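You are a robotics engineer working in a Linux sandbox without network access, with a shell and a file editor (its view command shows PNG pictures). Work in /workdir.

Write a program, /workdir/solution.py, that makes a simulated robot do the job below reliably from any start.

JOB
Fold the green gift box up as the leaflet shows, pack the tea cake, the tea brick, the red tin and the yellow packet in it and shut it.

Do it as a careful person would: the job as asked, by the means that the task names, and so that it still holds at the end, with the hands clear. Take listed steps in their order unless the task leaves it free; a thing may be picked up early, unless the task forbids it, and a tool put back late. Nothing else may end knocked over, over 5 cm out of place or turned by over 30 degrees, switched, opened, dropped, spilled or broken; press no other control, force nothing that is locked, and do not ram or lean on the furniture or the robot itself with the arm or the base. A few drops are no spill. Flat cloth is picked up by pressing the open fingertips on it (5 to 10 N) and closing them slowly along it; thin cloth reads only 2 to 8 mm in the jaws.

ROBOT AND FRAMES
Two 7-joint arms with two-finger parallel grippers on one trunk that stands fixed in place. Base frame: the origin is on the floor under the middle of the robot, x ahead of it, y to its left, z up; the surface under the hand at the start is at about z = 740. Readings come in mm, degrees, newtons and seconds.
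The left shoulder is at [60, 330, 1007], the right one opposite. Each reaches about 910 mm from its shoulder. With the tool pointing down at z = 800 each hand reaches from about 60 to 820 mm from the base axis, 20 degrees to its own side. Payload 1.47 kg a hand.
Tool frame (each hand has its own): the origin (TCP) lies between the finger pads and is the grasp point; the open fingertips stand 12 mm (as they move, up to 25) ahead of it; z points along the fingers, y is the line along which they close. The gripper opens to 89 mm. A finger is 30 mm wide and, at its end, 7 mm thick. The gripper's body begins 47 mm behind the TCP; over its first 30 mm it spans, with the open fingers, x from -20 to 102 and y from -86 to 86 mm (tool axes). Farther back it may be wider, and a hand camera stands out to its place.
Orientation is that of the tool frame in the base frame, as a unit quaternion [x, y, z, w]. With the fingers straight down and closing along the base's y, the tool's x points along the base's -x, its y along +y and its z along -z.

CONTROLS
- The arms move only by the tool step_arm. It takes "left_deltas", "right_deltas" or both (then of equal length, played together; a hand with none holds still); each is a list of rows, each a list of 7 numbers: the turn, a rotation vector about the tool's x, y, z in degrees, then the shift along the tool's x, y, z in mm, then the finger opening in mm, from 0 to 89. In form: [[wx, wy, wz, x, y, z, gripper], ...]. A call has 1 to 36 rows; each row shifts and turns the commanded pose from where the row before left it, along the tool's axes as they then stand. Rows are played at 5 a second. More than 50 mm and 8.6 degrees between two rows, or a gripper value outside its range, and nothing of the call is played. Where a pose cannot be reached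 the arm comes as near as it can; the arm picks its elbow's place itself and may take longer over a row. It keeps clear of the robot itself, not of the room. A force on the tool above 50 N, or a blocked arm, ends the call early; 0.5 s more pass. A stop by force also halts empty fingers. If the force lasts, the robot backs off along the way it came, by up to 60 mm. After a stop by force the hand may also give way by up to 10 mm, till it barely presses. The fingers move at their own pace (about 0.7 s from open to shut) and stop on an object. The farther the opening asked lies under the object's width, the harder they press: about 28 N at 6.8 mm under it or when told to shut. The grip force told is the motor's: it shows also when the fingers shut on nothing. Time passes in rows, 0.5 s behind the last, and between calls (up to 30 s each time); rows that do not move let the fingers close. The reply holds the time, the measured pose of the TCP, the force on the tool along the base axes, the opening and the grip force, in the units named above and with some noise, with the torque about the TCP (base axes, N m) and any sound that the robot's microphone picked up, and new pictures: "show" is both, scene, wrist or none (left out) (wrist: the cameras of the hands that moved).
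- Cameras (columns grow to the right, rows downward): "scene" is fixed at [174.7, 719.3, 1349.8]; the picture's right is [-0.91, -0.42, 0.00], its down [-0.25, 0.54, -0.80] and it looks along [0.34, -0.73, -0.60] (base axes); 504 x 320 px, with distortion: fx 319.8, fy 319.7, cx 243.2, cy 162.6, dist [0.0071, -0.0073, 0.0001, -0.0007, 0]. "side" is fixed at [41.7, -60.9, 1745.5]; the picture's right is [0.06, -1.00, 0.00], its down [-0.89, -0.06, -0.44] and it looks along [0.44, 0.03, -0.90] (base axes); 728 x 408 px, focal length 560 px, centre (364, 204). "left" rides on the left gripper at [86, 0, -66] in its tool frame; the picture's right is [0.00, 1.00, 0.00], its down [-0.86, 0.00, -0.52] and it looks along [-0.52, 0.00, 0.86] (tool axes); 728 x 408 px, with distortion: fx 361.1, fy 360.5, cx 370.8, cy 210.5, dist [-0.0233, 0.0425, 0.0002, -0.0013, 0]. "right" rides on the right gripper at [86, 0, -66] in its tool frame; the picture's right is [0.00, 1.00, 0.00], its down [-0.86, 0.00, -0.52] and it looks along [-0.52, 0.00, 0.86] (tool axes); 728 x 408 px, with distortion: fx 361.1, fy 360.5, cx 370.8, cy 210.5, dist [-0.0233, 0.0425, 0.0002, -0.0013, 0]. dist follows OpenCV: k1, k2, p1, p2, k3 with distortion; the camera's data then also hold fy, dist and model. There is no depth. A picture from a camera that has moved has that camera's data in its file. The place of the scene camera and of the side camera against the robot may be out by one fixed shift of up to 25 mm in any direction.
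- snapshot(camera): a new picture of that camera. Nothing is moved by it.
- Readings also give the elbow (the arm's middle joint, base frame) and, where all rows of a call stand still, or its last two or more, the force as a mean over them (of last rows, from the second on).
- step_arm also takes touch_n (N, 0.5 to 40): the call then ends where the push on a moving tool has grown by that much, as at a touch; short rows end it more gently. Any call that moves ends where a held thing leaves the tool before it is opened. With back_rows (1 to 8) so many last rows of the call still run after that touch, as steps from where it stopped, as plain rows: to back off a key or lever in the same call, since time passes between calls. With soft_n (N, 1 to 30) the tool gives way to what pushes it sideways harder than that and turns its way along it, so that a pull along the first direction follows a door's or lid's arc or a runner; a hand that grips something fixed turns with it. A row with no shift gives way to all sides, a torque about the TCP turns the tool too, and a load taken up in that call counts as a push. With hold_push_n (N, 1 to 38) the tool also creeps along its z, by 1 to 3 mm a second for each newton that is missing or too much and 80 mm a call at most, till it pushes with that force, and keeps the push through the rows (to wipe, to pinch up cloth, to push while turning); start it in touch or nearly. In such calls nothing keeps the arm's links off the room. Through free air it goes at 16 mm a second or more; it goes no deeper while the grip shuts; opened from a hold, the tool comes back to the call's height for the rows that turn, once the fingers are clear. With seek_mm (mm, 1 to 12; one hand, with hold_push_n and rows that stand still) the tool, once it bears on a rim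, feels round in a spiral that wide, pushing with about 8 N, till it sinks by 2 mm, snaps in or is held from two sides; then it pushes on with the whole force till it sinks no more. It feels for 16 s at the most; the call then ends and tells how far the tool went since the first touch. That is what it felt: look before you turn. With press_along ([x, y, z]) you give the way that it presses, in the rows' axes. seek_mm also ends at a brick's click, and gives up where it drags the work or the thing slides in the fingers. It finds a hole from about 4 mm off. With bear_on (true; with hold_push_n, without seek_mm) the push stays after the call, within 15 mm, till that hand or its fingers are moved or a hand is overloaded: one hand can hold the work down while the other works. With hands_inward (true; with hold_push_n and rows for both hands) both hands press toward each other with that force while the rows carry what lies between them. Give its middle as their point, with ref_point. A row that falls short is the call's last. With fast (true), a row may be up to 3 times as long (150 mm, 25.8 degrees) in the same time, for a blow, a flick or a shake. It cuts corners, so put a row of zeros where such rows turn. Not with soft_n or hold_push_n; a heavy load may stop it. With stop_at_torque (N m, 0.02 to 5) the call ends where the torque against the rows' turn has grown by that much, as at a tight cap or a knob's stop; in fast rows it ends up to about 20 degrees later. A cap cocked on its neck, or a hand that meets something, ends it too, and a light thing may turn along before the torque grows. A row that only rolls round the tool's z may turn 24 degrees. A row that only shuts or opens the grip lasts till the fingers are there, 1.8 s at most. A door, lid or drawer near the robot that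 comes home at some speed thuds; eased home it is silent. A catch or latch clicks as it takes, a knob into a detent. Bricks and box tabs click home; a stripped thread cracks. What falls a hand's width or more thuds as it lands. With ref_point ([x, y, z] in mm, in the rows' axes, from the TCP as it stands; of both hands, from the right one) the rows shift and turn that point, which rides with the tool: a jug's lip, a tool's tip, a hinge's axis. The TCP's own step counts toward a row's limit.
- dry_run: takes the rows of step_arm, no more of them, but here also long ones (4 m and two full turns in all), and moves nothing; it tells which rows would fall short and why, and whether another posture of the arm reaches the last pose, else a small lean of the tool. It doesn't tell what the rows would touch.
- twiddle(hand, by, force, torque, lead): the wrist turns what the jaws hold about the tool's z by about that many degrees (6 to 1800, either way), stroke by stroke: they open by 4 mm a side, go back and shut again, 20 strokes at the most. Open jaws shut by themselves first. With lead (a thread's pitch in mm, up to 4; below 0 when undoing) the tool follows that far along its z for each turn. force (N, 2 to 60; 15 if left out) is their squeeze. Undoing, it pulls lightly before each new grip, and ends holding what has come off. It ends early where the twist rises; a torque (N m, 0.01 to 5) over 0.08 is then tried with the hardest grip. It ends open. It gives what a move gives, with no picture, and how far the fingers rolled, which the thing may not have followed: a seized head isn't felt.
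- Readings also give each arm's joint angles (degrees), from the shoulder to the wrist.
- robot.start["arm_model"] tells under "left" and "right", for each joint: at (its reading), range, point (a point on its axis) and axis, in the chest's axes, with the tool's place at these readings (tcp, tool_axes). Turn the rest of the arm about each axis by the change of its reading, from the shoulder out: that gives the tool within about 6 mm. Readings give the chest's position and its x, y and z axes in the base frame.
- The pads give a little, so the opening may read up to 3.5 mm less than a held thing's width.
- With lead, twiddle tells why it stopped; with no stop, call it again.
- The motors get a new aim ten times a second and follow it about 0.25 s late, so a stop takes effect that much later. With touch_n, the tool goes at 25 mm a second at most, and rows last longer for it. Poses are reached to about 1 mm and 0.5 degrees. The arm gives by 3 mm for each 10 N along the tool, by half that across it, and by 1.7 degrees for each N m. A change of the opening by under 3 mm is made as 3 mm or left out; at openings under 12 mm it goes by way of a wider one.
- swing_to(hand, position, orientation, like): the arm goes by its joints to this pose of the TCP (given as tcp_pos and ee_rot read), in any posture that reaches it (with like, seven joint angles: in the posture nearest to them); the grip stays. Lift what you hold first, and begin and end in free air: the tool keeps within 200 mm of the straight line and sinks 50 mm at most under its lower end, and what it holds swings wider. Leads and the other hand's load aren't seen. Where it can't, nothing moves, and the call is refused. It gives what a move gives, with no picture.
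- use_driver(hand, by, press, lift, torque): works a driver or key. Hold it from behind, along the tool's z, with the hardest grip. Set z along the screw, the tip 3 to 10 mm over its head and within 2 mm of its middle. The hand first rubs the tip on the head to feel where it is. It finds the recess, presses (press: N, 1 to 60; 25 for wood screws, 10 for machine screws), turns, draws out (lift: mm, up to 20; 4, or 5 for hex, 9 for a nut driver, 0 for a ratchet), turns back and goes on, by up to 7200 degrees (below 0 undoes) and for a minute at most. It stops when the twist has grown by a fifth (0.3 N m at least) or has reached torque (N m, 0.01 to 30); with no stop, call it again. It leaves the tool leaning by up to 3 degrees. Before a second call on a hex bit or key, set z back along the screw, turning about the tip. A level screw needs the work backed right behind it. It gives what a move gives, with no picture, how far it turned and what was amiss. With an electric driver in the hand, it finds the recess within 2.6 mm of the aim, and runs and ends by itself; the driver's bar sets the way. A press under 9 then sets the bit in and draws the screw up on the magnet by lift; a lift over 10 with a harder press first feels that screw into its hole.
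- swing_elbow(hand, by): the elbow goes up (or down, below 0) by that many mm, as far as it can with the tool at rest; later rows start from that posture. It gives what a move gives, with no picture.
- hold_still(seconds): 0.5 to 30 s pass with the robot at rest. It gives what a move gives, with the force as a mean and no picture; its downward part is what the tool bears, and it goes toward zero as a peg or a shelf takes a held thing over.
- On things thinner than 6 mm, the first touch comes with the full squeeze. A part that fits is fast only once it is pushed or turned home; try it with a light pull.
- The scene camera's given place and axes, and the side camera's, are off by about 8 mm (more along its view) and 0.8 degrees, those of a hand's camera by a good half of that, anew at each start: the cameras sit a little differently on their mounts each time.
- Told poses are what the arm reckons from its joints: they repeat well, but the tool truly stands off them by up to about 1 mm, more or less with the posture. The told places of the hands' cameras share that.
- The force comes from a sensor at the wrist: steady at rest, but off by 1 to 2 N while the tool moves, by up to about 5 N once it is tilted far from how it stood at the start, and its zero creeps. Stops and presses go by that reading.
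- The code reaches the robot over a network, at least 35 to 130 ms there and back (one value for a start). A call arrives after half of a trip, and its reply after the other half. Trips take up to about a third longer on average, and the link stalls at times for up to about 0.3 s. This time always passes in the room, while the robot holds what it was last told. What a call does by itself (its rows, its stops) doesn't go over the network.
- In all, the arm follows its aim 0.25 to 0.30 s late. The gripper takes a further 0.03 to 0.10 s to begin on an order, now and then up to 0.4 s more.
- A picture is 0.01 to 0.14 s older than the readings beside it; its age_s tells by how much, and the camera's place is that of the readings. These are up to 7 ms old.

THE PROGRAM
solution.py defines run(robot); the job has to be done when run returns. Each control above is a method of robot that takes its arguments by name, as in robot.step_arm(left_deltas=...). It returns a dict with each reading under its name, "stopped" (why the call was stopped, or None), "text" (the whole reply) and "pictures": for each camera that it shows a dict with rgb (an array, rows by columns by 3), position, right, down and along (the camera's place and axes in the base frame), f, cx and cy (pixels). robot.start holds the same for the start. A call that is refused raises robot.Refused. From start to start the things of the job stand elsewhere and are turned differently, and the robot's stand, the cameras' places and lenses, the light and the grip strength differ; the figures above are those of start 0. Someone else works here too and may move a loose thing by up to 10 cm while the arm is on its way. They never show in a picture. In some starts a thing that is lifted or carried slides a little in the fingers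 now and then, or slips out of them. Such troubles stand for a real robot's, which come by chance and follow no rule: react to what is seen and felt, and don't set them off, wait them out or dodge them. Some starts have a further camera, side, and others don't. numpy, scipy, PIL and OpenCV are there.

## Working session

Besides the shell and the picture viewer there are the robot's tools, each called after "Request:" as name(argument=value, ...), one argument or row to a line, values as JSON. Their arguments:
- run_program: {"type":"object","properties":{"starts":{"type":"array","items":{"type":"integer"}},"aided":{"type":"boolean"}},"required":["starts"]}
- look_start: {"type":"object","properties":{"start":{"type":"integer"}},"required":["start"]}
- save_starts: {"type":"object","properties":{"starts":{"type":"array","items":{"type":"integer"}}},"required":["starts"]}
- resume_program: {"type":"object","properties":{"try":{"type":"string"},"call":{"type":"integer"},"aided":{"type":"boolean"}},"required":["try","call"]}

Start 0 reads:
time_s: 0.0
left_tcp_pos: [424.0, 185.4, 1036.9]
left_ee_rot: [0.0, 1.0, 0.0, 0.0]
left_ft_force: [0.0, 0.0, 0.0]
left_torque: [0.0, 0.0, 0.0]
left_gripper_width: 88.8
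left_finger_force: 0.0
left_joint angles: [39.0, -17.6, -15.1, 122.7, -4.7, 74.4, -154.1]
left_elbow: [37.0, 366.0, 1301.9]
right_tcp_pos: [434.9, -157.6, 1052.5]
right_ee_rot: [0.0, 1.0, 0.0, 0.0]
right_ft_force: [0.0, 0.0, 0.0]
right_torque: [0.0, 0.0, 0.0]
right_gripper_width: 88.8
right_finger_force: 0.0
right_joint angles: [85.8, -22.8, -51.1, 115.9, -17.9, 79.4, -139.6]
right_elbow: [95.0, -416.0, 1289.9]
chest position: [-0.1, 0.0, 1007.0]
chest axes: [[1.0, 0.0004, 0.0], [-0.0004, 1.0, 0.0], [0.0, 0.0, 1.0]]
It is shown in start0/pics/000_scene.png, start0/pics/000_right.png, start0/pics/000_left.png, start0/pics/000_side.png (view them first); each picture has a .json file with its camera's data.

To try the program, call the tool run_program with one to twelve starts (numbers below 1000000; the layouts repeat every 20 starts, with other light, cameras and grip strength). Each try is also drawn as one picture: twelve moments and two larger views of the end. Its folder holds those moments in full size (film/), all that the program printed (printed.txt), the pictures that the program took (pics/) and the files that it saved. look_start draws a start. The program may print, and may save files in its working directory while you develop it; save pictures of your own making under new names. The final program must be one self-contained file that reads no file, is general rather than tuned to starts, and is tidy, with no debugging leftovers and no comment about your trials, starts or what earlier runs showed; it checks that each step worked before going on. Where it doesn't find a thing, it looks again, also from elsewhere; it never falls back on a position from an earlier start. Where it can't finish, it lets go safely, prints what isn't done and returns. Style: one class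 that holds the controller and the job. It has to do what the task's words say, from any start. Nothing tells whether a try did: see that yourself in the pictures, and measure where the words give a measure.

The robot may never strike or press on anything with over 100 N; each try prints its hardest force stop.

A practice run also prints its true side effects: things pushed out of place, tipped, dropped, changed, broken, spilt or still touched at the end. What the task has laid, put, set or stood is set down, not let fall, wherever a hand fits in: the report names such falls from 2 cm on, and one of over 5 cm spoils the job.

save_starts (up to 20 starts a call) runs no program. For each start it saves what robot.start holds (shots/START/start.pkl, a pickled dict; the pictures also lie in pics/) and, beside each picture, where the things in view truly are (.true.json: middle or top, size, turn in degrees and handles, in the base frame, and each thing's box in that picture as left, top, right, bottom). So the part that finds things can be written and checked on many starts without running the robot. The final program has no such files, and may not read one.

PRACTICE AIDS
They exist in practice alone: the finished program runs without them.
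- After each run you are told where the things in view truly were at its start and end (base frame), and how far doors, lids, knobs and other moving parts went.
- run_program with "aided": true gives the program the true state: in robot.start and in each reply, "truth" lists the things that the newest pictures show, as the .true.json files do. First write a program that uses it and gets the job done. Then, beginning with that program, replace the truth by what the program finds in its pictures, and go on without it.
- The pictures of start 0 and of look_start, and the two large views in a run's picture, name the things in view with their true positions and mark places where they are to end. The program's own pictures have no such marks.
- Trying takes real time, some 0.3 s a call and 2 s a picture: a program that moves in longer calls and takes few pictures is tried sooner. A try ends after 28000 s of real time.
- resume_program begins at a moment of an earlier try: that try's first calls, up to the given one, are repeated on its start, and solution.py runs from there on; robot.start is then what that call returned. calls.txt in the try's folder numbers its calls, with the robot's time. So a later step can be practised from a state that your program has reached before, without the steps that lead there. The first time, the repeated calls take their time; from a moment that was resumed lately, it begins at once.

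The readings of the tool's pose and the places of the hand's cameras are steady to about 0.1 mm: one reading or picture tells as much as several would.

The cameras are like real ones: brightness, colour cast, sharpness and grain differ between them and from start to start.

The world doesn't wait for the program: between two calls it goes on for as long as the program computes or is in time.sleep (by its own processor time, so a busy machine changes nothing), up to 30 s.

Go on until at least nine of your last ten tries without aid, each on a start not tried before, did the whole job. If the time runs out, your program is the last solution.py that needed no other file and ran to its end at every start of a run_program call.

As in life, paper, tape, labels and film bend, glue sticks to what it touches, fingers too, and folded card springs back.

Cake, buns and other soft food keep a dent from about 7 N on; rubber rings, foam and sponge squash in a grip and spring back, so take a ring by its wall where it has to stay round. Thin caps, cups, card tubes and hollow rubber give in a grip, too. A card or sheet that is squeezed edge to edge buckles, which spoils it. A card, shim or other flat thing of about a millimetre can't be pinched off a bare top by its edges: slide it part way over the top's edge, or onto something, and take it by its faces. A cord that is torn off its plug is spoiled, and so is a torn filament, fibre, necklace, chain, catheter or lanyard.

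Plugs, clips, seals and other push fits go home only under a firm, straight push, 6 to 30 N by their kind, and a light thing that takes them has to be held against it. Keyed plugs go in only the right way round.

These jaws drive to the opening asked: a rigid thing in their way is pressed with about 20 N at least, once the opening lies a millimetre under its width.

```bash
cd /workdir; ls -laR . | head -50; cat start0/pics/*.json; nproc; free -g; python3 -V
```

```text
.:
total 16
drwxr-xr-x  4 agent agent 4096 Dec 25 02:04 .
drwxr-xr-x 22 root  root  4096 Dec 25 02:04 ..
drwxr-xr-x  2 agent agent 4096 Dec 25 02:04 pics
drwxr-xr-x  3 agent agent 4096 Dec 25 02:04 start0

./pics:
total 8
drwxr-xr-x 2 agent agent 4096 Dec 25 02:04 .
drwxr-xr-x 4 agent agent 4096 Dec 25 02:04 ..

./start0:
total 12
drwxr-xr-x 3 agent agent 4096 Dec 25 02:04 .
drwxr-xr-x 4 agent agent 4096 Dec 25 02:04 ..
drwxr-xr-x 2 agent agent 4096 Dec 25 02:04 pics

./start0/pics:
total 1344
drwxr-xr-x 2 agent agent   4096 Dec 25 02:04 .
drwxr-xr-x 3 agent agent   4096 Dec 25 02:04 ..
-rw-r--r-- 1 agent agent    272 Jan  1  1970 000_left.json
-rw-r--r-- 1 agent agent 348975 Jan  1  1970 000_left.png
-rw-r--r-- 1 agent agent    275 Jan  1  1970 000_right.json
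-rw-r--r-- 1 agent agent 333597 Jan  1  1970 000_right.png
-rw-r--r-- 1 agent agent    275 Jan  1  1970 000_scene.json
-rw-r--r-- 1 agent agent 235349 Jan  1  1970 000_scene.png
-rw-r--r-- 1 agent agent    195 Jan  1  1970 000_side.json
-rw-r--r-- 1 agent agent 425091 Jan  1  1970 000_side.png
{"position": [337.7, 185.6, 1103.5], "right": [-0.0003, 1.0, -0.0003], "down": [0.856, 0.0005, 0.5171], "along": [0.5171, -0.0001, -0.856], "f": 361.1, "cx": 370.8, "cy": 210.5, "fy": 360.5, "dist": [-0.0233, 0.0425, 0.0002, -0.0013, 0], "model": "radial", "age_s": 0.035}{"position": [348.2, -157.7, 1119.7], "right": [-0.0006, 1.0, -0.0007], "down": [0.8558, 0.0009, 0.5172], "along": [0.5172, -0.0004, -0.8558], "f": 361.1, "cx": 370.8, "cy": 210.5, "fy": 360.5, "dist": [-0.0233, 0.0425, 0.0002, -0.0013, 0], "model": "radial", "age_s": 0.044}{"position": [174.7, 719.3, 1349.8], "right": [-0.9069, -0.4213, 0.0], "down": [-0.2522, 0.5428, -0.8011], "along": [0.3375, -0.7265, -0.5985], "f": 319.8, "cx": 243.2, "cy": 162.6, "fy": 319.7, "dist": [0.0071, -0.0073, 0.0001, -0.0007, 0], "model": "radial", "age_s": 0.07}{"position": [41.7, -60.9, 1745.5], "right": [0.0623, -0.9981, 0.0], "down": [-0.8945, -0.0558, -0.4437], "along": [0.4428, 0.0276, -0.8962], "f": 560.5, "cx": 364.0, "cy": 204.0, "age_s": 0.085}2
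               total        used        free      shared  buff/cache   available
Mem:               3           0           3           0           0           3
Swap:              0           0           0
Python 3.13.15
```

View /workdir/start0/pics/000_scene.png

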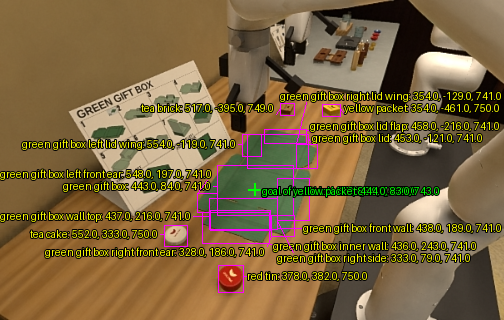

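View /workdir/start0/pics/000_right.png

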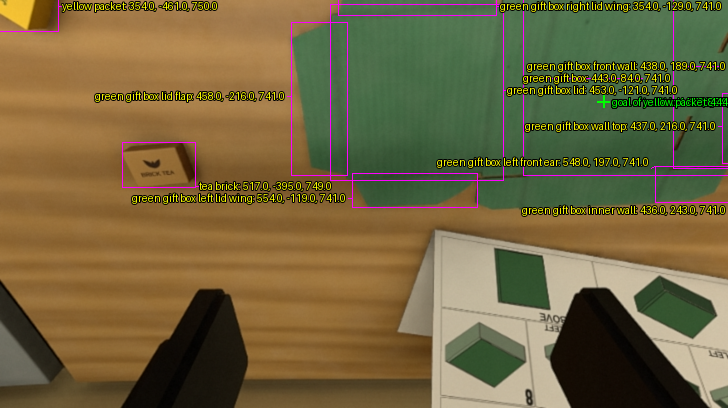

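View /workdir/start0/pics/000_left.png

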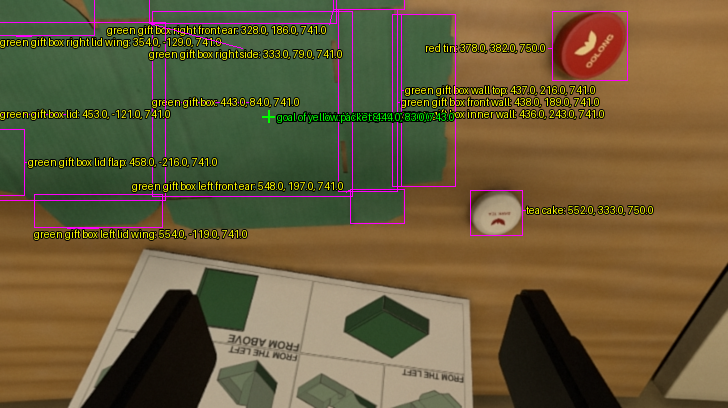

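View /workdir/start0/pics/000_side.png

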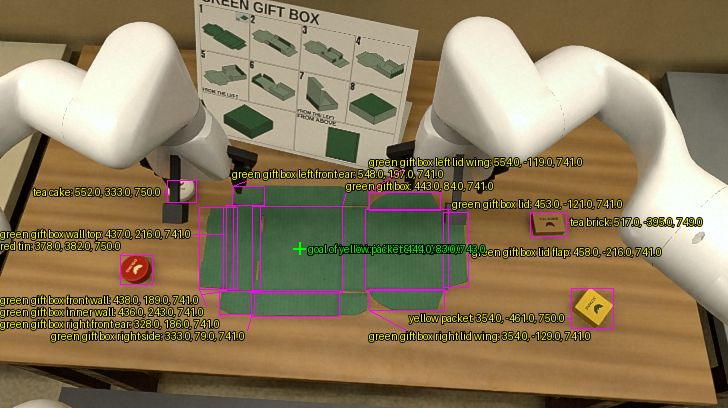

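Request:
save_starts(
  starts=[0,1,2,3,4,5,6,7,8,9,10,11,12,13,14,15,16,17,18,19],
)

```text
shots/0: start.pkl, pics/000_scene.true.json, pics/000_right.true.json, pics/000_left.true.json, pics/000_side.true.json
shots/1: start.pkl, pics/000_scene.true.json, pics/000_right.true.json, pics/000_left.true.json, pics/000_side.true.json
shots/2: start.pkl, pics/000_scene.true.json, pics/000_right.true.json, pics/000_left.true.json, pics/000_side.true.json
shots/3: start.pkl, pics/000_scene.true.json, pics/000_right.true.json, pics/000_left.true.json, pics/000_side.true.json
shots/4: start.pkl, pics/000_scene.true.json, pics/000_right.true.json, pics/000_left.true.json, pics/000_side.true.json
shots/5: start.pkl, pics/000_scene.true.json, pics/000_right.true.json, pics/000_left.true.json, pics/000_side.true.json
shots/6: start.pkl, pics/000_scene.true.json, pics/000_right.true.json, pics/000_left.true.json, pics/000_side.true.json
shots/7: start.pkl, pics/000_scene.true.json, pics/000_right.true.json, pics/000_left.true.json, pics/000_side.true.json
shots/8: start.pkl, pics/000_scene.true.json, pics/000_right.true.json, pics/000_left.true.json, pics/000_side.true.json
shots/9: start.pkl, pics/000_scene.true.json, pics/000_right.true.json, pics/000_left.true.json, pics/000_side.true.json
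shots/10: start.pkl, pics/000_scene.true.json, pics/000_right.true.json, pics/000_left.true.json, pics/000_side.true.json
shots/11: start.pkl, pics/000_scene.true.json, pics/000_right.true.json, pics/000_left.true.json, pics/000_side.true.json
shots/12: start.pkl, pics/000_scene.true.json, pics/000_right.true.json, pics/000_left.true.json, pics/000_side.true.json
shots/13: start.pkl, pics/000_scene.true.json, pics/000_right.true.json, pics/000_left.true.json, pics/000_side.true.json
shots/14: start.pkl, pics/000_scene.true.json, pics/000_right.true.json, pics/000_left.true.json, pics/000_side.true.json
shots/15: start.pkl, pics/000_scene.true.json, pics/000_right.true.json, pics/000_left.true.json, pics/000_side.true.json
shots/16: start.pkl, pics/000_scene.true.json, pics/000_right.true.json, pics/000_left.true.json, pics/000_side.true.json
shots/17: start.pkl, pics/000_scene.true.json, pics/000_right.true.json, pics/000_left.true.json, pics/000_side.true.json
shots/18: start.pkl, pics/000_scene.true.json, pics/000_right.true.json, pics/000_left.true.json, pics/000_side.true.json
shots/19: start.pkl, pics/000_scene.true.json, pics/000_right.true.json, pics/000_left.true.json, pics/000_side.true.json
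```

```bash
cd /workdir; ls -R shots/0; cat shots/0/pics/000_side.true.json; echo; python3 -c "
import pickle
d=pickle.load(open('shots/0/start.pkl','rb'))
for k,v in d.items():
    if k=='pictures':
        for c,p in v.items(): print(c,{a:(b if a!='rgb' else b.shape) for a,b in p.items()})
    else: print(k,v)
"; pip list 2>/dev/null
```

```text
shots/0:
pics
start.pkl

shots/0/pics:
000_left.json
000_left.png
000_left.true.json
000_right.json
000_right.png
000_right.true.json
000_scene.json
000_scene.png
000_scene.true.json
000_side.json
000_side.png
000_side.true.json
{"time_s": 0.0, "things": [{"name": "green gift box", "centre": [443.0, 84.0, 741.0], "size": [173.0, 163.0, 3.0], "yaw": -177.0, "tilt": 0, "foot_top_z": [740.0, 743.0], "box": [252, 206, 342, 292]}, {"name": "tea cake", "centre": [552.0, 333.0, 750.0], "size": [56.0, 56.0, 20.0], "yaw": -88.0, "tilt": 0, "foot_top_z": [740.0, 760.0], "box": [167, 180, 196, 202]}, {"name": "green gift box inside", "top": [444.0, 83.0, 743.0], "size": [146.0, 126.0], "yaw": -177.0}, {"name": "tea brick", "centre": [517.0, -395.0, 749.0], "size": [58.0, 42.0, 19.0], "yaw": 95.0, "tilt": 0, "foot_top_z": [740.0, 759.0], "box": [530, 212, 566, 236]}, {"name": "red tin", "centre": [378.0, 382.0, 750.0], "size": [53.0, 53.0, 21.0], "yaw": 154.0, "tilt": 0, "foot_top_z": [740.0, 761.0], "box": [120, 255, 152, 284]}, {"name": "yellow packet", "centre": [354.0, -461.0, 750.0], "size": [50.0, 50.0, 21.0], "yaw": 141.0, "tilt": 0, "foot_top_z": [740.0, 761.0], "box": [571, 288, 613, 328]}, {"name": "green gift box front wall", "centre": [438.0, 189.0, 741.0], "moves": "turns", "axis": [1.0, 0.05, 0.0], "pivot": [440.0, 166.0, 741.0], "now": -0.0, "shut_open": [90.0, 0.0], "box": [226, 205, 260, 291]}, {"name": "green gift box wall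 top", "centre": [437.0, 216.0, 741.0], "moves": "turns", "axis": [1.0, 0.05, 0.0], "pivot": [437.0, 213.0, 741.0], "now": -0.0, "shut_open": [90.0, 0.0], "box": [223, 207, 237, 289]}, {"name": "green gift box inner wall", "centre": [436.0, 243.0, 741.0], "handles": [[435.0, 258.0, 741.0]], "moves": "turns", "axis": [1.0, 0.05, 0.0], "pivot": [437.0, 220.0, 741.0], "now": 0.0, "shut_open": [90.0, 0.0], "box": [199, 207, 233, 289]}, {"name": "green gift box right front ear", "centre": [328.0, 186.0, 741.0], "handles": [[332.0, 209.0, 741.0]], "moves": "turns", "axis": [1.0, 0.05, 0.0], "pivot": [329.0, 157.0, 741.0], "now": -0.0, "shut_open": [90.0, 0.0], "box": [219, 291, 254, 314]}, {"name": "green gift box lid", "centre": [453.0, -121.0, 741.0], "moves": "turns", "axis": [-1.0, -0.05, 0.0], "pivot": [450.0, -44.0, 741.0], "now": 0.0, "shut_open": [90.0, 0.0], "box": [365, 209, 448, 290]}, {"name": "green gift box lid flap", "centre": [458.0, -216.0, 741.0], "handles": [[459.0, -228.0, 741.0]], "moves": "turns", "axis": [-1.0, -0.05, 0.0], "pivot": [457.0, -197.0, 741.0], "now": 0.0, "shut_open": [90.0, 0.0], "box": [443, 212, 468, 287]}, {"name": "green gift box left front ear", "centre": [548.0, 197.0, 741.0], "handles": [[538.0, 219.0, 741.0]], "moves": "turns", "axis": [1.0, 0.05, 0.0], "pivot": [550.0, 168.0, 741.0], "now": -0.0, "shut_open": [90.0, 0.0], "box": [232, 186, 264, 205]}, {"name": "green gift box right lid wing", "centre": [354.0, -129.0, 741.0], "handles": [[341.0, -140.0, 741.0]], "moves": "turns", "axis": [-0.05, 1.0, 0.0], "pivot": [372.0, -125.0, 741.0], "now": 0.0, "shut_open": [90.0, 0.0], "box": [369, 289, 444, 310]}, {"name": "green gift box right side", "centre": [333.0, 79.0, 741.0], "moves": "turns", "axis": [-0.05, 1.0, 0.0], "pivot": [357.0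, 80.0, 741.0], "now": 0.0, "shut_open": [90.0, 0.0], "box": [251, 290, 339, 316]}, {"name": "green gift box left lid wing", "centre": [554.0, -119.0, 741.0], "handles": [[567.0, -129.0, 741.0]], "moves": "turns", "axis": [0.05, -1.0, 0.0], "pivot": [535.0, -117.0, 741.0], "now": 0.0, "shut_open": [90.0, 0.0], "box": [369, 192, 440, 210]}]}
stopped None
text time_s: 0.0
left_tcp_pos: [424.0, 185.4, 1036.9]
left_ee_rot: [0.0, 1.0, 0.0, 0.0]
left_ft_force: [0.0, 0.0, 0.0]
left_torque: [0.0, 0.0, 0.0]
left_gripper_width: 88.8
left_finger_force: 0.0
left_joint angles: [39.0, -17.6, -15.1, 122.7, -4.7, 74.4, -154.1]
left_elbow: [37.0, 366.0, 1301.9]
right_tcp_pos: [434.9, -157.6, 1052.5]
right_ee_rot: [0.0, 1.0, 0.0, 0.0]
right_ft_force: [0.0, 0.0, 0.0]
right_torque: [0.0, 0.0, 0.0]
right_gripper_width: 88.8
right_finger_force: 0.0
right_joint angles: [85.8, -22.8, -51.1, 115.9, -17.9, 79.4, -139.6]
right_elbow: [95.0, -416.0, 1289.9]
chest position: [-0.1, 0.0, 1007.0]
chest axes: [[1.0, 0.0004, 0.0], [-0.0004, 1.0, 0.0], [0.0, 0.0, 1.0]]
time_s 0.0
left_tcp_pos [424.0, 185.4, 1036.9]
left_ee_rot [0.0, 1.0, 0.0, 0.0]
left_ft_force [0.0, 0.0, 0.0]
left_torque [0.0, 0.0, 0.0]
left_gripper_width 88.8
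left_finger_force 0.0
left_joint angles [39.0, -17.6, -15.1, 122.7, -4.7, 74.4, -154.1]
left_elbow [37.0, 366.0, 1301.9]
right_tcp_pos [434.9, -157.6, 1052.5]
right_ee_rot [0.0, 1.0, 0.0, 0.0]
right_ft_force [0.0, 0.0, 0.0]
right_torque [0.0, 0.0, 0.0]
right_gripper_width 88.8
right_finger_force 0.0
right_joint angles [85.8, -22.8, -51.1, 115.9, -17.9, 79.4, -139.6]
right_elbow [95.0, -416.0, 1289.9]
chest position [-0.1, 0.0, 1007.0]
chest axes [[1.0, 0.0004, 0.0], [-0.0004, 1.0, 0.0], [0.0, 0.0, 1.0]]
scene {'position': array([ 174.7,  719.3, 1349.8]), 'right': array([-0.9069, -0.4213,  0.    ]), 'down': array([-0.2522,  0.5428, -0.8011]), 'along': array([ 0.3375, -0.7265, -0.5985]), 'f': 319.8, 'cx': 243.2, 'cy': 162.6, 'fy': 319.7, 'dist': array([ 0.0071, -0.0073,  0.0001, -0.0007,  0.    ]), 'model': 'radial', 'age_s': 0.07, 'rgb': (320, 504, 3)}
right {'position': array([ 348.2, -157.7, 1119.7]), 'right': array([-6.e-04,  1.e+00, -7.e-04]), 'down': array([0.8558, 0.0009, 0.5172]), 'along': array([ 5.172e-01, -4.000e-04, -8.558e-01]), 'f': 361.1, 'cx': 370.8, 'cy': 210.5, 'fy': 360.5, 'dist': array([-0.0233,  0.0425,  0.0002, -0.0013,  0.    ]), 'model': 'radial', 'age_s': 0.044, 'rgb': (408, 728, 3)}
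left {'position': array([ 337.7,  185.6, 1103.5]), 'right': array([-3.e-04,  1.e+00, -3.e-04]), 'down': array([8.560e-01, 5.000e-04, 5.171e-01]), 'along': array([ 5.171e-01, -1.000e-04, -8.560e-01]), 'f': 361.1, 'cx': 370.8, 'cy': 210.5, 'fy': 360.5, 'dist': array([-0.0233,  0.0425,  0.0002, -0.0013,  0.    ]), 'model': 'radial', 'age_s': 0.035, 'rgb': (408, 728, 3)}
side {'position': array([  41.7,  -60.9, 1745.5]), 'right': array([ 0.0623, -0.9981,  0.    ]), 'down': array([-0.8945, -0.0558, -0.4437]), 'along': array([ 0.4428,  0.0276, -0.8962]), 'f': 560.5, 'cx': 364.0, 'cy': 204.0, 'age_s': 0.085, 'rgb': (408, 728, 3)}
arm_model {'left': {'at': [39.02, -17.59, -15.07, 122.69, -4.7, 74.37, -154.1], 'range': [[-175.0, 175.0], [-116.0, 118.0], [-175.0, 175.0], [-3.0, 181.0], [-175.0, 175.0], [-95.0, 178.0], [-175.0, 175.0]], 'point': [[60.0, 330.0, 0.0], [60.0, 330.0, 0.0], [-8.8, 385.8, 279.3], [37.3, 365.9, 294.6], [355.6, 218.5, 276.8], [355.6, 218.5, 276.8], [424.0, 185.4, 179.8]], 'axis': [[0.0, 0.0, -1.0], [0.6296, 0.7769, 0.0], [0.2348, -0.1903, -0.9532], [0.4154, 0.9062, -0.0786], [-0.8664, 0.4205, 0.2692], [0.4367, 0.8996, 0.0003], [-0.0003, -0.0002, 1.0]], 'slides': [False, False, False, False, False, False, False], 'tcp': [424.0, 185.4, 30.0], 'tool_axes': [[-1.0, -0.0001, -0.0003], [-0.0001, 1.0, 0.0002], [0.0003, 0.0002, -1.0]]}, 'right': {'at': [85.84, -22.77, -51.11, 115.88, -17.88, 79.39, -139.61], 'range': [[-175.0, 175.0], [-116.0, 118.0], [-175.0, 175.0], [-3.0, 181.0], [-175.0, 175.0], [-95.0, 178.0], [-175.0, 175.0]], 'point': [[60.0, -330.0, 0.0], [60.0, -330.0, 0.0], [51.8, -443.1, 270.2], [94.7, -415.8, 282.9], [376.8, -206.9, 292.5], [376.8, -206.9, 292.5], [434.8, -157.6, 195.5]], 'axis': [[0.0, 0.0, 1.0], [-0.9974, 0.0726, 0.0], [-0.0281, -0.3861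, 0.922], [-0.5741, 0.7614, 0.3013], [0.7486, 0.6371, -0.1838], [-0.6482, 0.7615, -0.0005], [0.0006, -0.0002, -1.0]], 'slides': [False, False, False, False, False, False, False], 'tcp': [434.8, -157.7, 45.7], 'tool_axes': [[-1.0, -0.0004, -0.0006], [-0.0004, 1.0, -0.0002], [0.0006, -0.0002, -1.0]]}}
```

```bash
cd /workdir; python3 - <<'E'
import json,glob,pickle,numpy as np
for s in range(20):
    T={}
    for f in glob.glob(f'shots/{s}/pics/*.true.json'):
        for t in json.load(open(f))['things']: T[t['name']]=t
    d=pickle.load(open(f'shots/{s}/start.pkl','rb'))
    print(s, list(d['pictures']), d['left_tcp_pos'], d['right_tcp_pos'], d['chest position'])
    for n,t in T.items():
        if 'size' in t and 'centre' in t: print('   ',n,t['centre'],t['size'],t['yaw'])
    print('   ',[n.replace('green gift box ','') for n,t in T.items() if 'moves' in t])
E
python3 -c "import cv2,scipy,numpy;print(cv2.__version__,scipy.__version__,numpy.__version__)"; python3 -c "import matplotlib"; python3 -c "import mujoco"
```

```text
0 ['scene', 'right', 'left', 'side'] [424.0, 185.4, 1036.9] [434.9, -157.6, 1052.5] [-0.1, 0.0, 1007.0]
    green gift box [443.0, 84.0, 741.0] [173.0, 163.0, 3.0] -177.0
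    tea cake [552.0, 333.0, 750.0] [56.0, 56.0, 20.0] -88.0
    tea brick [517.0, -395.0, 749.0] [58.0, 42.0, 19.0] 95.0
    red tin [378.0, 382.0, 750.0] [53.0, 53.0, 21.0] 154.0
    yellow packet [354.0, -461.0, 750.0] [50.0, 50.0, 21.0] 141.0
    ['front wall', 'wall top', 'inner wall', 'right front ear', 'lid', 'lid flap', 'left front ear', 'right lid wing', 'right side', 'left lid wing']
1 ['scene', 'right', 'left', 'side'] [418.9, 198.6, 1040.7] [450.1, -106.7, 1010.9] [-0.2, 0.1, 1006.9]
    green gift box [548.0, 58.0, 741.0] [173.0, 163.0, 3.0] 164.0
    tea cake [720.0, 302.0, 750.0] [56.0, 56.0, 20.0] 33.0
    tea brick [694.0, -191.0, 749.0] [58.0, 42.0, 19.0] 78.0
    red tin [496.0, 517.0, 750.0] [53.0, 53.0, 21.0] 180.0
    yellow packet [651.0, -279.0, 750.0] [50.0, 50.0, 21.0] 97.0
    ['lid', 'right lid wing', 'back wall', 'right back ear', 'lid flap', 'right front ear', 'left lid wing', 'right side', 'left back ear', 'front wall']
2 ['scene', 'right', 'left', 'side'] [482.0, 230.5, 1001.9] [441.3, -139.5, 1056.3] [-0.0, -0.1, 1006.8]
    green gift box [430.0, -12.0, 741.0] [173.0, 163.0, 3.0] -21.0
    tea cake [576.0, 400.0, 750.0] [56.0, 56.0, 20.0] 164.0
    tea brick [398.0, -318.0, 749.0] [58.0, 42.0, 19.0] 10.0
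    red tin [366.0, 346.0, 750.0] [53.0, 53.0, 21.0] -71.0
    yellow packet [565.0, -194.0, 750.0] [50.0, 50.0, 21.0] 84.0
    ['lid', 'lid flap', 'left lid wing', 'right lid wing', 'back wall', 'left back ear', 'right front ear', 'front wall', 'wall top', 'inner wall']
3 ['scene', 'right', 'left', 'side'] [413.1, 209.1, 1070.1] [584.3, -212.5, 985.4] [-0.1, 0.2, 1007.0]
    green gift box [448.0, 26.0, 741.0] [173.0, 163.0, 3.0] 178.0
    tea cake [452.0, 403.0, 750.0] [56.0, 56.0, 20.0] -1.0
    tea brick [576.0, -296.0, 749.0] [58.0, 42.0, 19.0] -21.0
    red tin [374.0, 318.0, 750.0] [53.0, 53.0, 21.0] 95.0
    yellow packet [369.0, -419.0, 750.0] [50.0, 50.0, 21.0] -163.0
    ['left lid wing', 'left back ear', 'lid', 'lid flap', 'back wall', 'inner wall', 'wall top', 'left side', 'front wall', 'right front ear']
4 ['scene', 'right', 'left', 'side'] [467.9, 165.0, 979.8] [606.9, -245.0, 973.5] [0.0, 0.0, 1007.0]
    green gift box [625.0, -6.0, 741.0] [173.0, 163.0, 3.0] -158.0
    tea cake [578.0, 425.0, 750.0] [56.0, 56.0, 20.0] 32.0
    tea brick [617.0, -397.0, 749.0] [58.0, 42.0, 19.0] 91.0
    red tin [583.0, 236.0, 750.0] [53.0, 53.0, 21.0] -89.0
    yellow packet [506.0, -266.0, 750.0] [50.0, 50.0, 21.0] 138.0
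    ['right lid wing', 'lid', 'right back ear', 'inner wall', 'right front ear', 'wall top', 'lid flap', 'front wall', 'back wall', 'left lid wing']
5 ['scene', 'right', 'left', 'side'] [402.9, 227.3, 1043.6] [622.8, -164.0, 971.8] [0.0, -0.1, 1007.0]
    green gift box [578.0, 105.0, 741.0] [173.0, 163.0, 3.0] 174.0
    tea cake [712.0, 323.0, 750.0] [56.0, 56.0, 20.0] 124.0
    tea brick [568.0, -280.0, 749.0] [58.0, 42.0, 19.0] -18.0
    red tin [539.0, 417.0, 750.0] [53.0, 53.0, 21.0] 171.0
    yellow packet [513.0, -400.0, 750.0] [50.0, 50.0, 21.0] -26.0
    gift box leaflet [812.0, -32.0, 873.0] [420.0, 193.0, 265.0] -95.0
    ['left lid wing', 'lid flap', 'lid', 'left back ear', 'back wall', 'right lid wing', 'right front ear', 'right side', 'right back ear']
6 ['scene', 'right', 'left', 'side'] [468.2, 256.4, 1025.5] [447.2, -118.2, 1023.1] [-0.0, -0.1, 1006.9]
    green gift box [349.0, 91.0, 741.0] [173.0, 163.0, 3.0] -165.0
    tea cake [471.0, 429.0, 750.0] [56.0, 56.0, 20.0] -97.0
    tea brick [277.0, -245.0, 749.0] [58.0, 42.0, 19.0] 121.0
    red tin [351.0, 355.0, 750.0] [53.0, 53.0, 21.0] -97.0
    yellow packet [303.0, -339.0, 750.0] [50.0, 50.0, 21.0] -128.0
    ['lid', 'left front ear', 'left lid wing', 'lid flap', 'back wall', 'left side', 'left back ear', 'right lid wing', 'wall top', 'front wall']
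7 ['scene', 'right', 'left', 'side'] [422.6, 405.8, 1048.9] [387.0, -62.1, 1059.0] [-0.0, 0.1, 1007.1]
    green gift box [527.0, 160.0, 741.0] [173.0, 163.0, 3.0] 169.0
    tea cake [485.0, 462.0, 750.0] [56.0, 56.0, 20.0] -17.0
    tea brick [686.0, -163.0, 749.0] [58.0, 42.0, 19.0] 86.0
    red tin [595.0, 412.0, 750.0] [53.0, 53.0, 21.0] 107.0
    yellow packet [327.0, -131.0, 750.0] [50.0, 50.0, 21.0] 113.0
    ['right lid wing', 'right front ear', 'lid', 'lid flap', 'right back ear', 'inner wall', 'wall top', 'back wall', 'front wall', 'left lid wing']
8 ['scene', 'right', 'left', 'side'] [474.9, 243.9, 975.3] [606.8, -265.2, 984.1] [-0.1, -0.1, 1007.0]
    green gift box [556.0, -13.0, 741.0] [173.0, 163.0, 3.0] -157.0
    tea cake [576.0, 281.0, 750.0] [56.0, 56.0, 20.0] -103.0
    tea brick [406.0, -433.0, 749.0] [58.0, 42.0, 19.0] 12.0
    red tin [492.0, 455.0, 750.0] [53.0, 53.0, 21.0] -151.0
    yellow packet [382.0, -152.0, 750.0] [50.0, 50.0, 21.0] 114.0
    ['right lid wing', 'lid', 'lid flap', 'inner wall', 'wall top', 'front wall', 'back wall', 'right back ear', 'left lid wing', 'left front ear']
9 ['scene', 'right', 'left', 'side'] [396.8, 239.4, 1056.2] [389.0, -45.2, 1082.0] [0.2, 0.1, 1006.9]
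    green gift box [487.0, 138.0, 741.0] [173.0, 163.0, 3.0] 172.0
    tea cake [585.0, 487.0, 750.0] [56.0, 56.0, 20.0] 109.0
    tea brick [709.0, -243.0, 749.0] [58.0, 42.0, 19.0] -151.0
    red tin [487.0, 417.0, 750.0] [53.0, 53.0, 21.0] -170.0
    yellow packet [540.0, -285.0, 750.0] [50.0, 50.0, 21.0] 57.0
    ['right front ear', 'right side', 'front wall', 'wall top', 'inner wall', 'right lid wing', 'lid', 'right back ear', 'back wall', 'lid flap']
10 ['scene', 'right', 'left', 'side'] [417.4, 199.8, 1043.2] [437.9, -150.7, 1060.6] [0.0, -0.0, 1006.9]
    green gift box [506.0, 77.0, 741.0] [173.0, 163.0, 3.0] 174.0
    tea cake [635.0, 419.0, 750.0] [56.0, 56.0, 20.0] -40.0
    tea brick [616.0, -298.0, 749.0] [58.0, 42.0, 19.0] -143.0
    red tin [544.0, 364.0, 750.0] [53.0, 53.0, 21.0] 26.0
    yellow packet [414.0, -298.0, 750.0] [50.0, 50.0, 21.0] 106.0
    ['right front ear', 'front wall', 'wall top', 'inner wall', 'right side', 'lid', 'right lid wing', 'lid flap', 'back wall', 'right back ear']
11 ['scene', 'right', 'left', 'side'] [448.1, 114.3, 1023.3] [420.8, -192.9, 1079.5] [-0.1, -0.0, 1006.9]
    green gift box [640.0, 15.0, 741.0] [173.0, 163.0, 3.0] -173.0
    tea cake [526.0, 300.0, 750.0] [56.0, 56.0, 20.0] 72.0
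    tea brick [518.0, -480.0, 749.0] [58.0, 42.0, 19.0] 9.0
    red tin [731.0, 247.0, 750.0] [53.0, 53.0, 21.0] 117.0
    yellow packet [468.0, -387.0, 750.0] [50.0, 50.0, 21.0] 143.0
    ['right front ear', 'right side', 'wall top', 'front wall', 'inner wall', 'right back ear', 'right lid wing', 'left front ear', 'back wall', 'lid']
12 ['scene', 'right', 'left', 'side'] [429.2, 173.1, 1050.4] [564.7, -339.3, 983.1] [-0.0, -0.1, 1007.1]
    green gift box [528.0, -16.0, 741.0] [173.0, 163.0, 3.0] -163.0
    tea cake [430.0, 251.0, 750.0] [56.0, 56.0, 20.0] 19.0
    tea brick [418.0, -522.0, 749.0] [58.0, 42.0, 19.0] -88.0
    red tin [541.0, 359.0, 750.0] [53.0, 53.0, 21.0] -34.0
    yellow packet [409.0, -325.0, 750.0] [50.0, 50.0, 21.0] -169.0
    ['lid flap', 'right lid wing', 'lid', 'left lid wing', 'inner wall', 'wall top', 'right back ear', 'back wall', 'front wall', 'right front ear']
13 ['scene', 'right', 'left', 'side'] [392.0, 246.1, 1081.3] [436.8, -154.2, 1062.4] [0.1, -0.1, 1007.1]
    green gift box [368.0, 62.0, 741.0] [173.0, 163.0, 3.0] 179.0
    tea cake [443.0, 412.0, 750.0] [56.0, 56.0, 20.0] 136.0
    tea brick [440.0, -320.0, 749.0] [58.0, 42.0, 19.0] -169.0
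    red tin [331.0, 422.0, 750.0] [53.0, 53.0, 21.0] -157.0
    yellow packet [286.0, -346.0, 750.0] [50.0, 50.0, 21.0] 86.0
    ['left lid wing', 'lid', 'lid flap', 'left back ear', 'inner wall', 'wall top', 'back wall', 'front wall', 'left front ear', 'right lid wing']
14 ['scene', 'right', 'left', 'side'] [416.4, 201.7, 1056.9] [462.7, -177.9, 985.5] [-0.2, 0.0, 1007.1]
    green gift box [482.0, 17.0, 741.0] [173.0, 163.0, 3.0] 142.0
    tea cake [356.0, 396.0, 750.0] [56.0, 56.0, 20.0] -111.0
    tea brick [452.0, -323.0, 749.0] [58.0, 42.0, 19.0] -79.0
    red tin [562.0, 306.0, 750.0] [53.0, 53.0, 21.0] 97.0
    yellow packet [649.0, -262.0, 750.0] [50.0, 50.0, 21.0] 157.0
    ['left lid wing', 'left back ear', 'lid', 'back wall', 'left side', 'lid flap', 'right front ear', 'right lid wing', 'right back ear', 'right side']
15 ['scene', 'right', 'left', 'side'] [467.9, 258.0, 1012.7] [571.1, -297.0, 984.2] [0.0, -0.1, 1007.1]
    green gift box [567.0, 26.0, 741.0] [173.0, 163.0, 3.0] -174.0
    tea cake [688.0, 367.0, 750.0] [56.0, 56.0, 20.0] -108.0
    tea brick [621.0, -398.0, 749.0] [58.0, 42.0, 19.0] -105.0
    red tin [474.0, 346.0, 750.0] [53.0, 53.0, 21.0] 81.0
    yellow packet [835.0, -308.0, 750.0] [50.0, 50.0, 21.0] -82.0
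    ['lid flap', 'lid', 'right lid wing', 'inner wall', 'left lid wing', 'wall top', 'right front ear', 'front wall', 'back wall', 'right back ear']
16 ['scene', 'right', 'left', 'side'] [572.8, 323.5, 1000.8] [426.6, -179.1, 1018.4] [0.1, -0.1, 1007.1]
    green gift box [572.0, 29.0, 741.0] [173.0, 163.0, 3.0] -159.0
    tea cake [548.0, 357.0, 750.0] [56.0, 56.0, 20.0] -162.0
    tea brick [498.0, -319.0, 749.0] [58.0, 42.0, 19.0] 55.0
    red tin [685.0, 464.0, 750.0] [53.0, 53.0, 21.0] 6.0
    yellow packet [401.0, -286.0, 750.0] [50.0, 50.0, 21.0] -41.0
    ['right back ear', 'inner wall', 'right lid wing', 'left front ear', 'wall top', 'right side', 'front wall', 'back wall', 'lid', 'right front ear']
17 ['scene', 'right', 'left', 'side'] [425.5, 322.6, 1014.1] [390.3, -30.7, 1081.8] [0.0, 0.0, 1007.0]
    green gift box [442.0, 172.0, 741.0] [173.0, 163.0, 3.0] 167.0
    tea cake [468.0, 459.0, 750.0] [56.0, 56.0, 20.0] 158.0
    tea brick [418.0, -205.0, 749.0] [58.0, 42.0, 19.0] 11.0
    red tin [286.0, 424.0, 750.0] [53.0, 53.0, 21.0] -150.0
    yellow packet [266.0, -248.0, 750.0] [50.0, 50.0, 21.0] 90.0
    ['wall top', 'inner wall', 'front wall', 'right front ear', 'right side', 'left front ear', 'lid', 'left side', 'lid flap', 'right lid wing']
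18 ['scene', 'right', 'left', 'side'] [487.6, 217.5, 1001.1] [444.3, -131.1, 1060.1] [0.1, 0.1, 1006.7]
    green gift box [455.0, 59.0, 741.0] [173.0, 163.0, 3.0] -149.0
    tea cake [747.0, 229.0, 750.0] [56.0, 56.0, 20.0] -170.0
    tea brick [559.0, -300.0, 749.0] [58.0, 42.0, 19.0] -109.0
    red tin [619.0, 279.0, 750.0] [53.0, 53.0, 21.0] -66.0
    yellow packet [652.0, -260.0, 750.0] [50.0, 50.0, 21.0] 59.0
    ['left front ear', 'front wall', 'wall top', 'inner wall', 'left side', 'right back ear', 'right lid wing', 'lid', 'back wall', 'right front ear']
19 ['scene', 'right', 'left', 'side'] [474.9, 244.9, 978.3] [428.9, -175.3, 1048.6] [-0.1, 0.1, 1006.9]
    green gift box [414.0, 21.0, 741.0] [173.0, 163.0, 3.0] -21.0
    tea cake [642.0, 427.0, 750.0] [56.0, 56.0, 20.0] 126.0
    tea brick [333.0, -417.0, 749.0] [58.0, 42.0, 19.0] -167.0
    red tin [335.0, 464.0, 750.0] [53.0, 53.0, 21.0] -125.0
    yellow packet [366.0, -264.0, 750.0] [50.0, 50.0, 21.0] 141.0
    ['lid', 'lid flap', 'left lid wing', 'right lid wing', 'back wall', 'left back ear', 'right back ear', 'right front ear', 'inner wall', 'wall top']
4.12.0 1.16.1 2.3.5Traceback (most recent call last):
  File "<string>", line 1, in <module>
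    import matplotlib
ModuleNotFoundError: No module named 'matplotlib'
```

```bash
cd /workdir; mkdir -p w; python3 - <<'E'
import cv2,numpy as np
ims=[cv2.imread(f'shots/{s}/pics/000_scene.png') for s in range(20)]
ims=[cv2.resize(i,(504,320)) for i in ims]
cv2.imwrite('w/scenes.png',np.vstack([np.hstack(ims[i*4:i*4+4]) for i in range(5)]))
E
```

```text
(no output)
```

View /workdir/w/scenes.png

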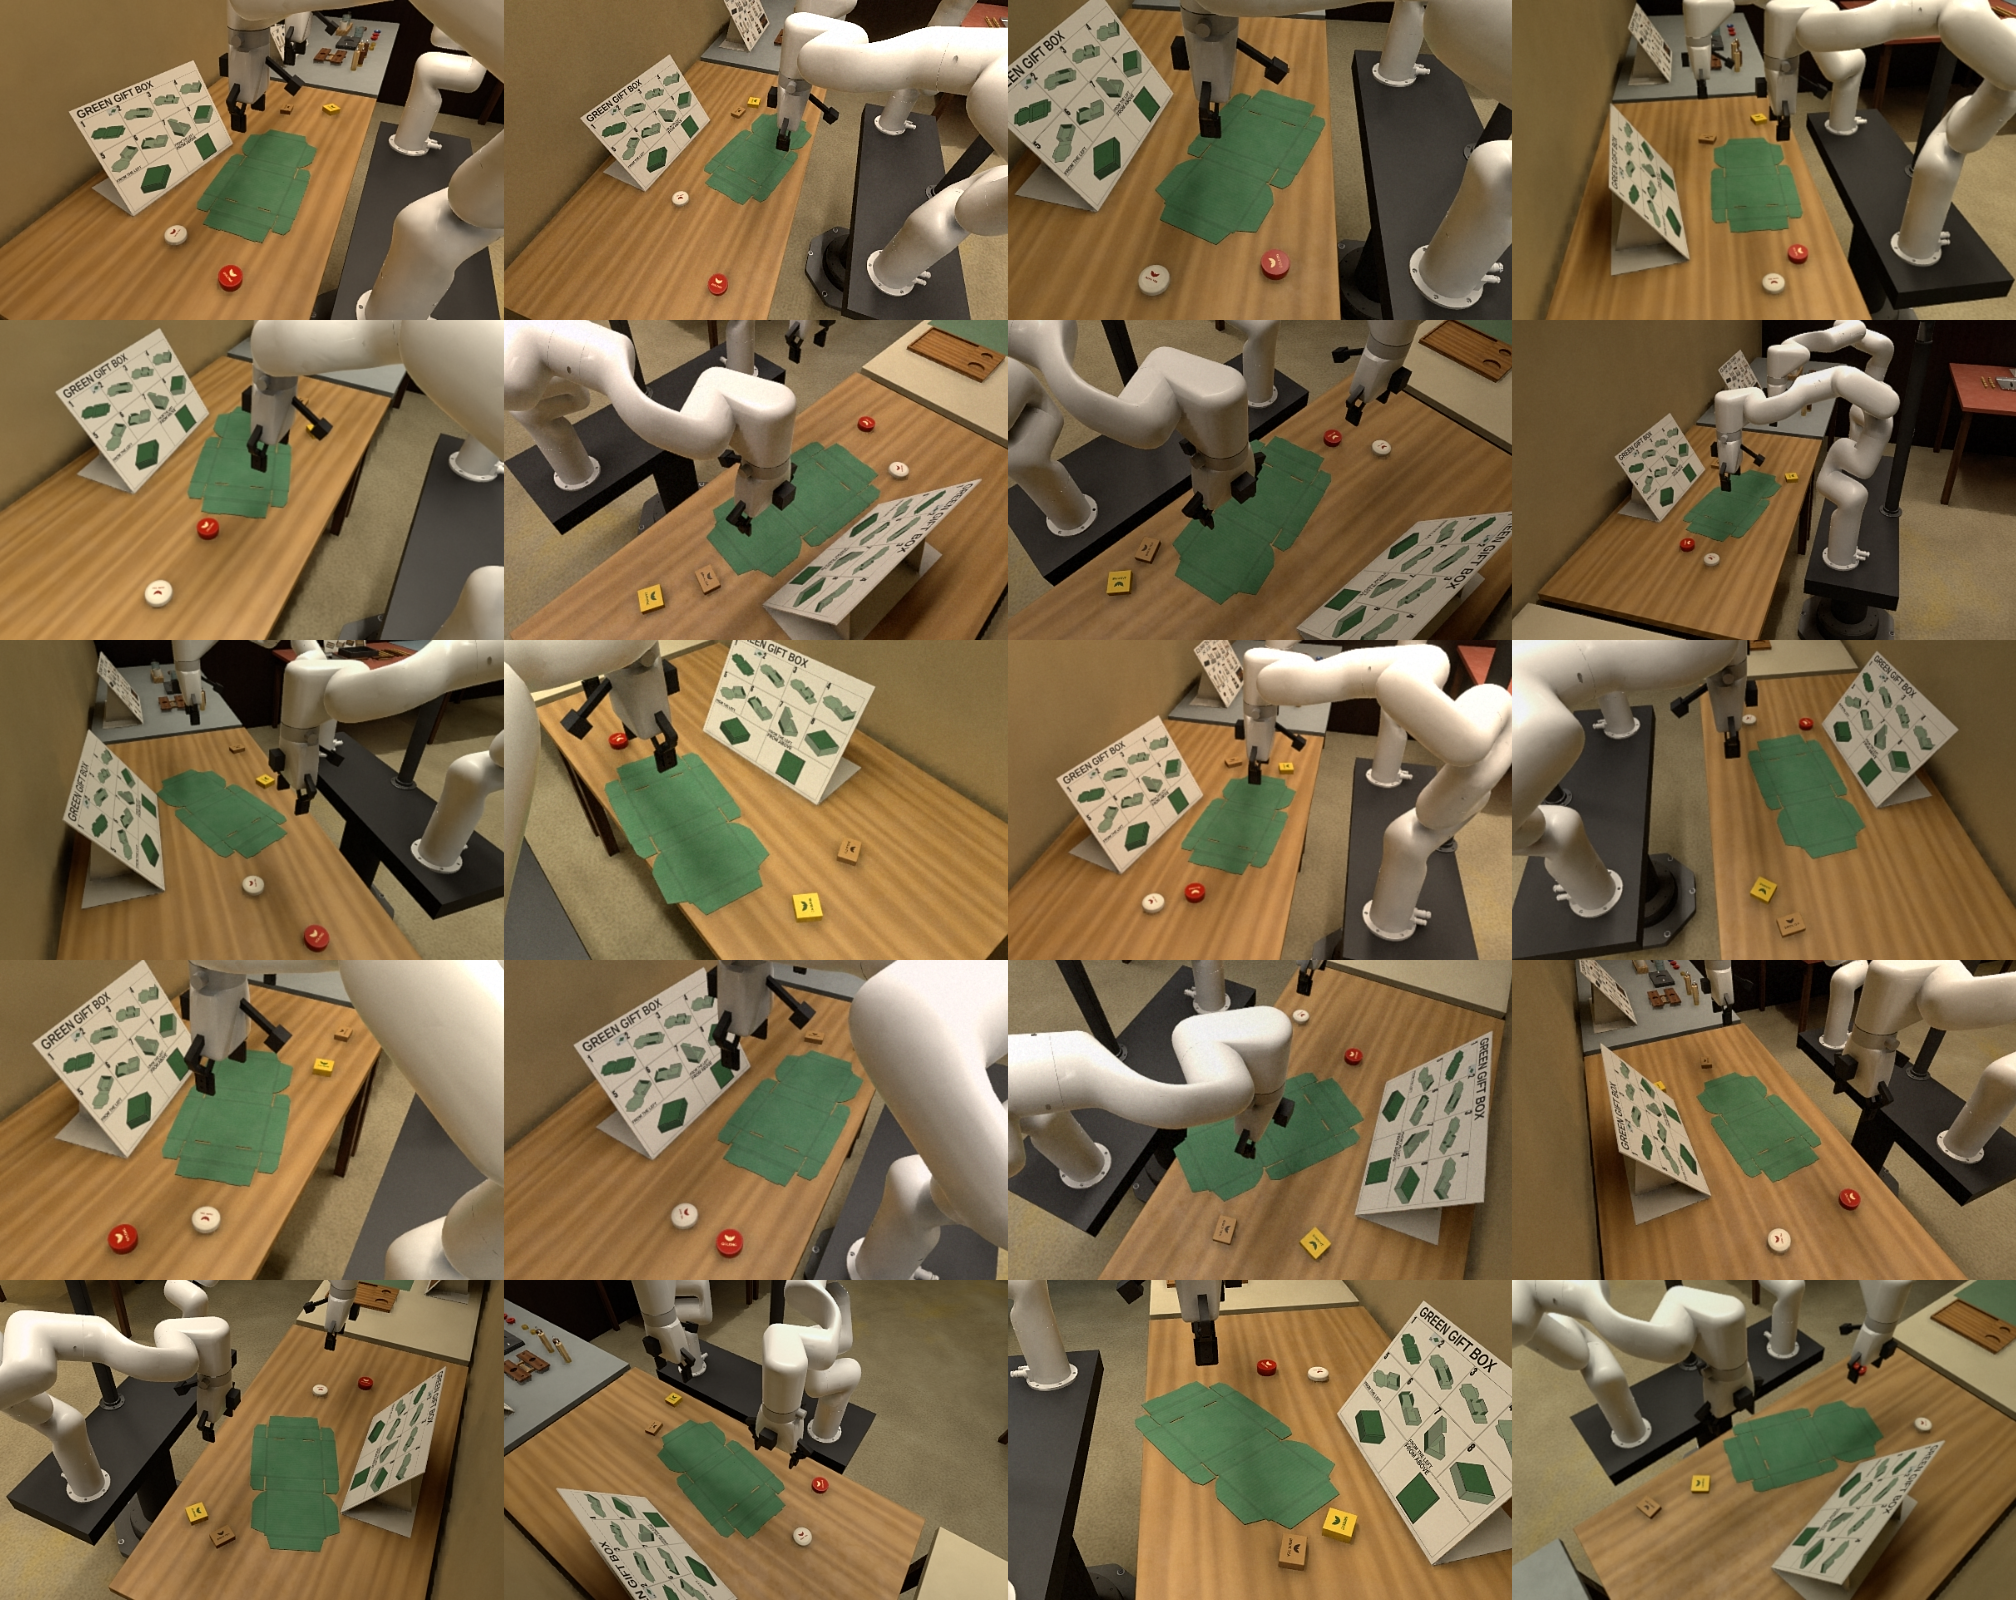

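```bash
cd /workdir; python3 - <<'E'
import cv2,numpy as np
ims=[cv2.imread(f'shots/{s}/pics/000_side.png') for s in range(20)]
print([i.shape for i in ims])
ims=[cv2.resize(i,(500,280),interpolation=cv2.INTER_AREA) for i in ims]
cv2.imwrite('w/sides.png',np.vstack([np.hstack(ims[i*4:i*4+4]) for i in range(5)]))
import json,glob
from collections import defaultdict
D=defaultdict(list)
for s in range(20):
    T={}
    for f in glob.glob(f'shots/{s}/pics/*.true.json'):
        for t in json.load(open(f))['things']: T[t['name']]=t
    b=T['green gift box']; a=np.radians(b['yaw']); R=np.array([[np.cos(a),-np.sin(a),0],[np.sin(a),np.cos(a),0],[0,0,1]])
    c=np.array(b['centre'])
    for n,t in T.items():
        if 'moves' in t:
            D[n].append(np.r_[R.T@(np.array(t['centre'])-c),R.T@(np.array(t['pivot'])-c),R.T@np.array(t['axis']),(R.T@(np.array(t['handles'][0])-c) if 'handles' in t else np.zeros(3)),t['shut_open']])
        if n.endswith('inside'): D[n].append(np.r_[R.T@(np.array(t['top'])-c),t['size']])
np.set_printoptions(precision=1,suppress=True,linewidth=200)
for n,v in D.items(): print(n.ljust(32),len(v),np.mean(v,0))
E
```

```text
[(408, 728, 3), (408, 728, 3), (408, 728, 3), (408, 728, 3), (408, 728, 3), (408, 728, 3), (408, 728, 3), (408, 728, 3), (408, 728, 3), (408, 728, 3), (408, 728, 3), (408, 728, 3), (408, 728, 3), (408, 728, 3), (408, 728, 3), (408, 728, 3), (408, 728, 3), (408, 728, 3), (408, 728, 3), (408, 728, 3)]
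green gift box inside            20 [ -0.1   1.7   2.  146.  126. ]
green gift box front wall        17 [  -0.1 -105.4    0.    -0.1  -81.6    0.    -1.     0.     0.     0.     0.     0.    90.     0. ]
green gift box wall top          17 [  -0.3 -132.1    0.    -0.3 -128.7    0.    -1.     0.     0.     0.     0.     0.    90.     0. ]
green gift box inner wall        16 [  -0.5 -158.7    0.    -0.4 -135.4    0.    -1.     0.     0.    -0.4 -173.7    0.    90.     0. ]
green gift box right front ear   17 [ 109.9 -107.5    0.   110.6  -78.2    0.    -1.     0.     0.   105.5 -130.3    0.    90.     0. ]
green gift box lid               20 [  0.1 205.1   0.   -0.1 128.5   0.    1.   -0.    0.    0.    0.    0.   90.    0. ]
green gift box lid flap          17 [  0.3 300.6   0.    0.3 281.5   0.    1.   -0.    0.    0.2 312.5   0.   90.    0. ]
green gift box left front ear    8 [-110.1 -107.3    0.  -110.9  -78.1    0.    -1.     0.     0.  -100.7 -130.2    0.    90.     0. ]
green gift box right lid wing    19 [100.  208.3   0.   82.  205.3   0.    0.   -1.    0.  112.9 218.9   0.   90.    0. ]
green gift box right side        9 [110.3  -0.1   0.   86.5  -0.1   0.   -0.   -1.    0.    0.    0.    0.   90.    0. ]
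green gift box left lid wing     14 [-100.1  208.3    0.   -81.9  205.3    0.     0.     1.     0.  -112.9  219.     0.    90.     0. ]
green gift box back wall         18 [  0.1 105.4   0.    0.   81.6   0.    1.    0.    0.    0.    0.    0.   90.    0. ]
green gift box right back ear    14 [110.  104.7   0.  110.7  78.2   0.    1.    0.    0.  105.7 124.6   0.   90.    0. ]
green gift box left back ear     8 [-109.8  104.6    0.  -110.6   78.2    0.     1.     0.     0.  -100.5  124.5    0.    90.     0. ]
green gift box left side         5 [-110.1   -0.1    0.   -86.5    0.     0.    -0.     1.     0.     0.     0.     0.    90.     0. ]
```

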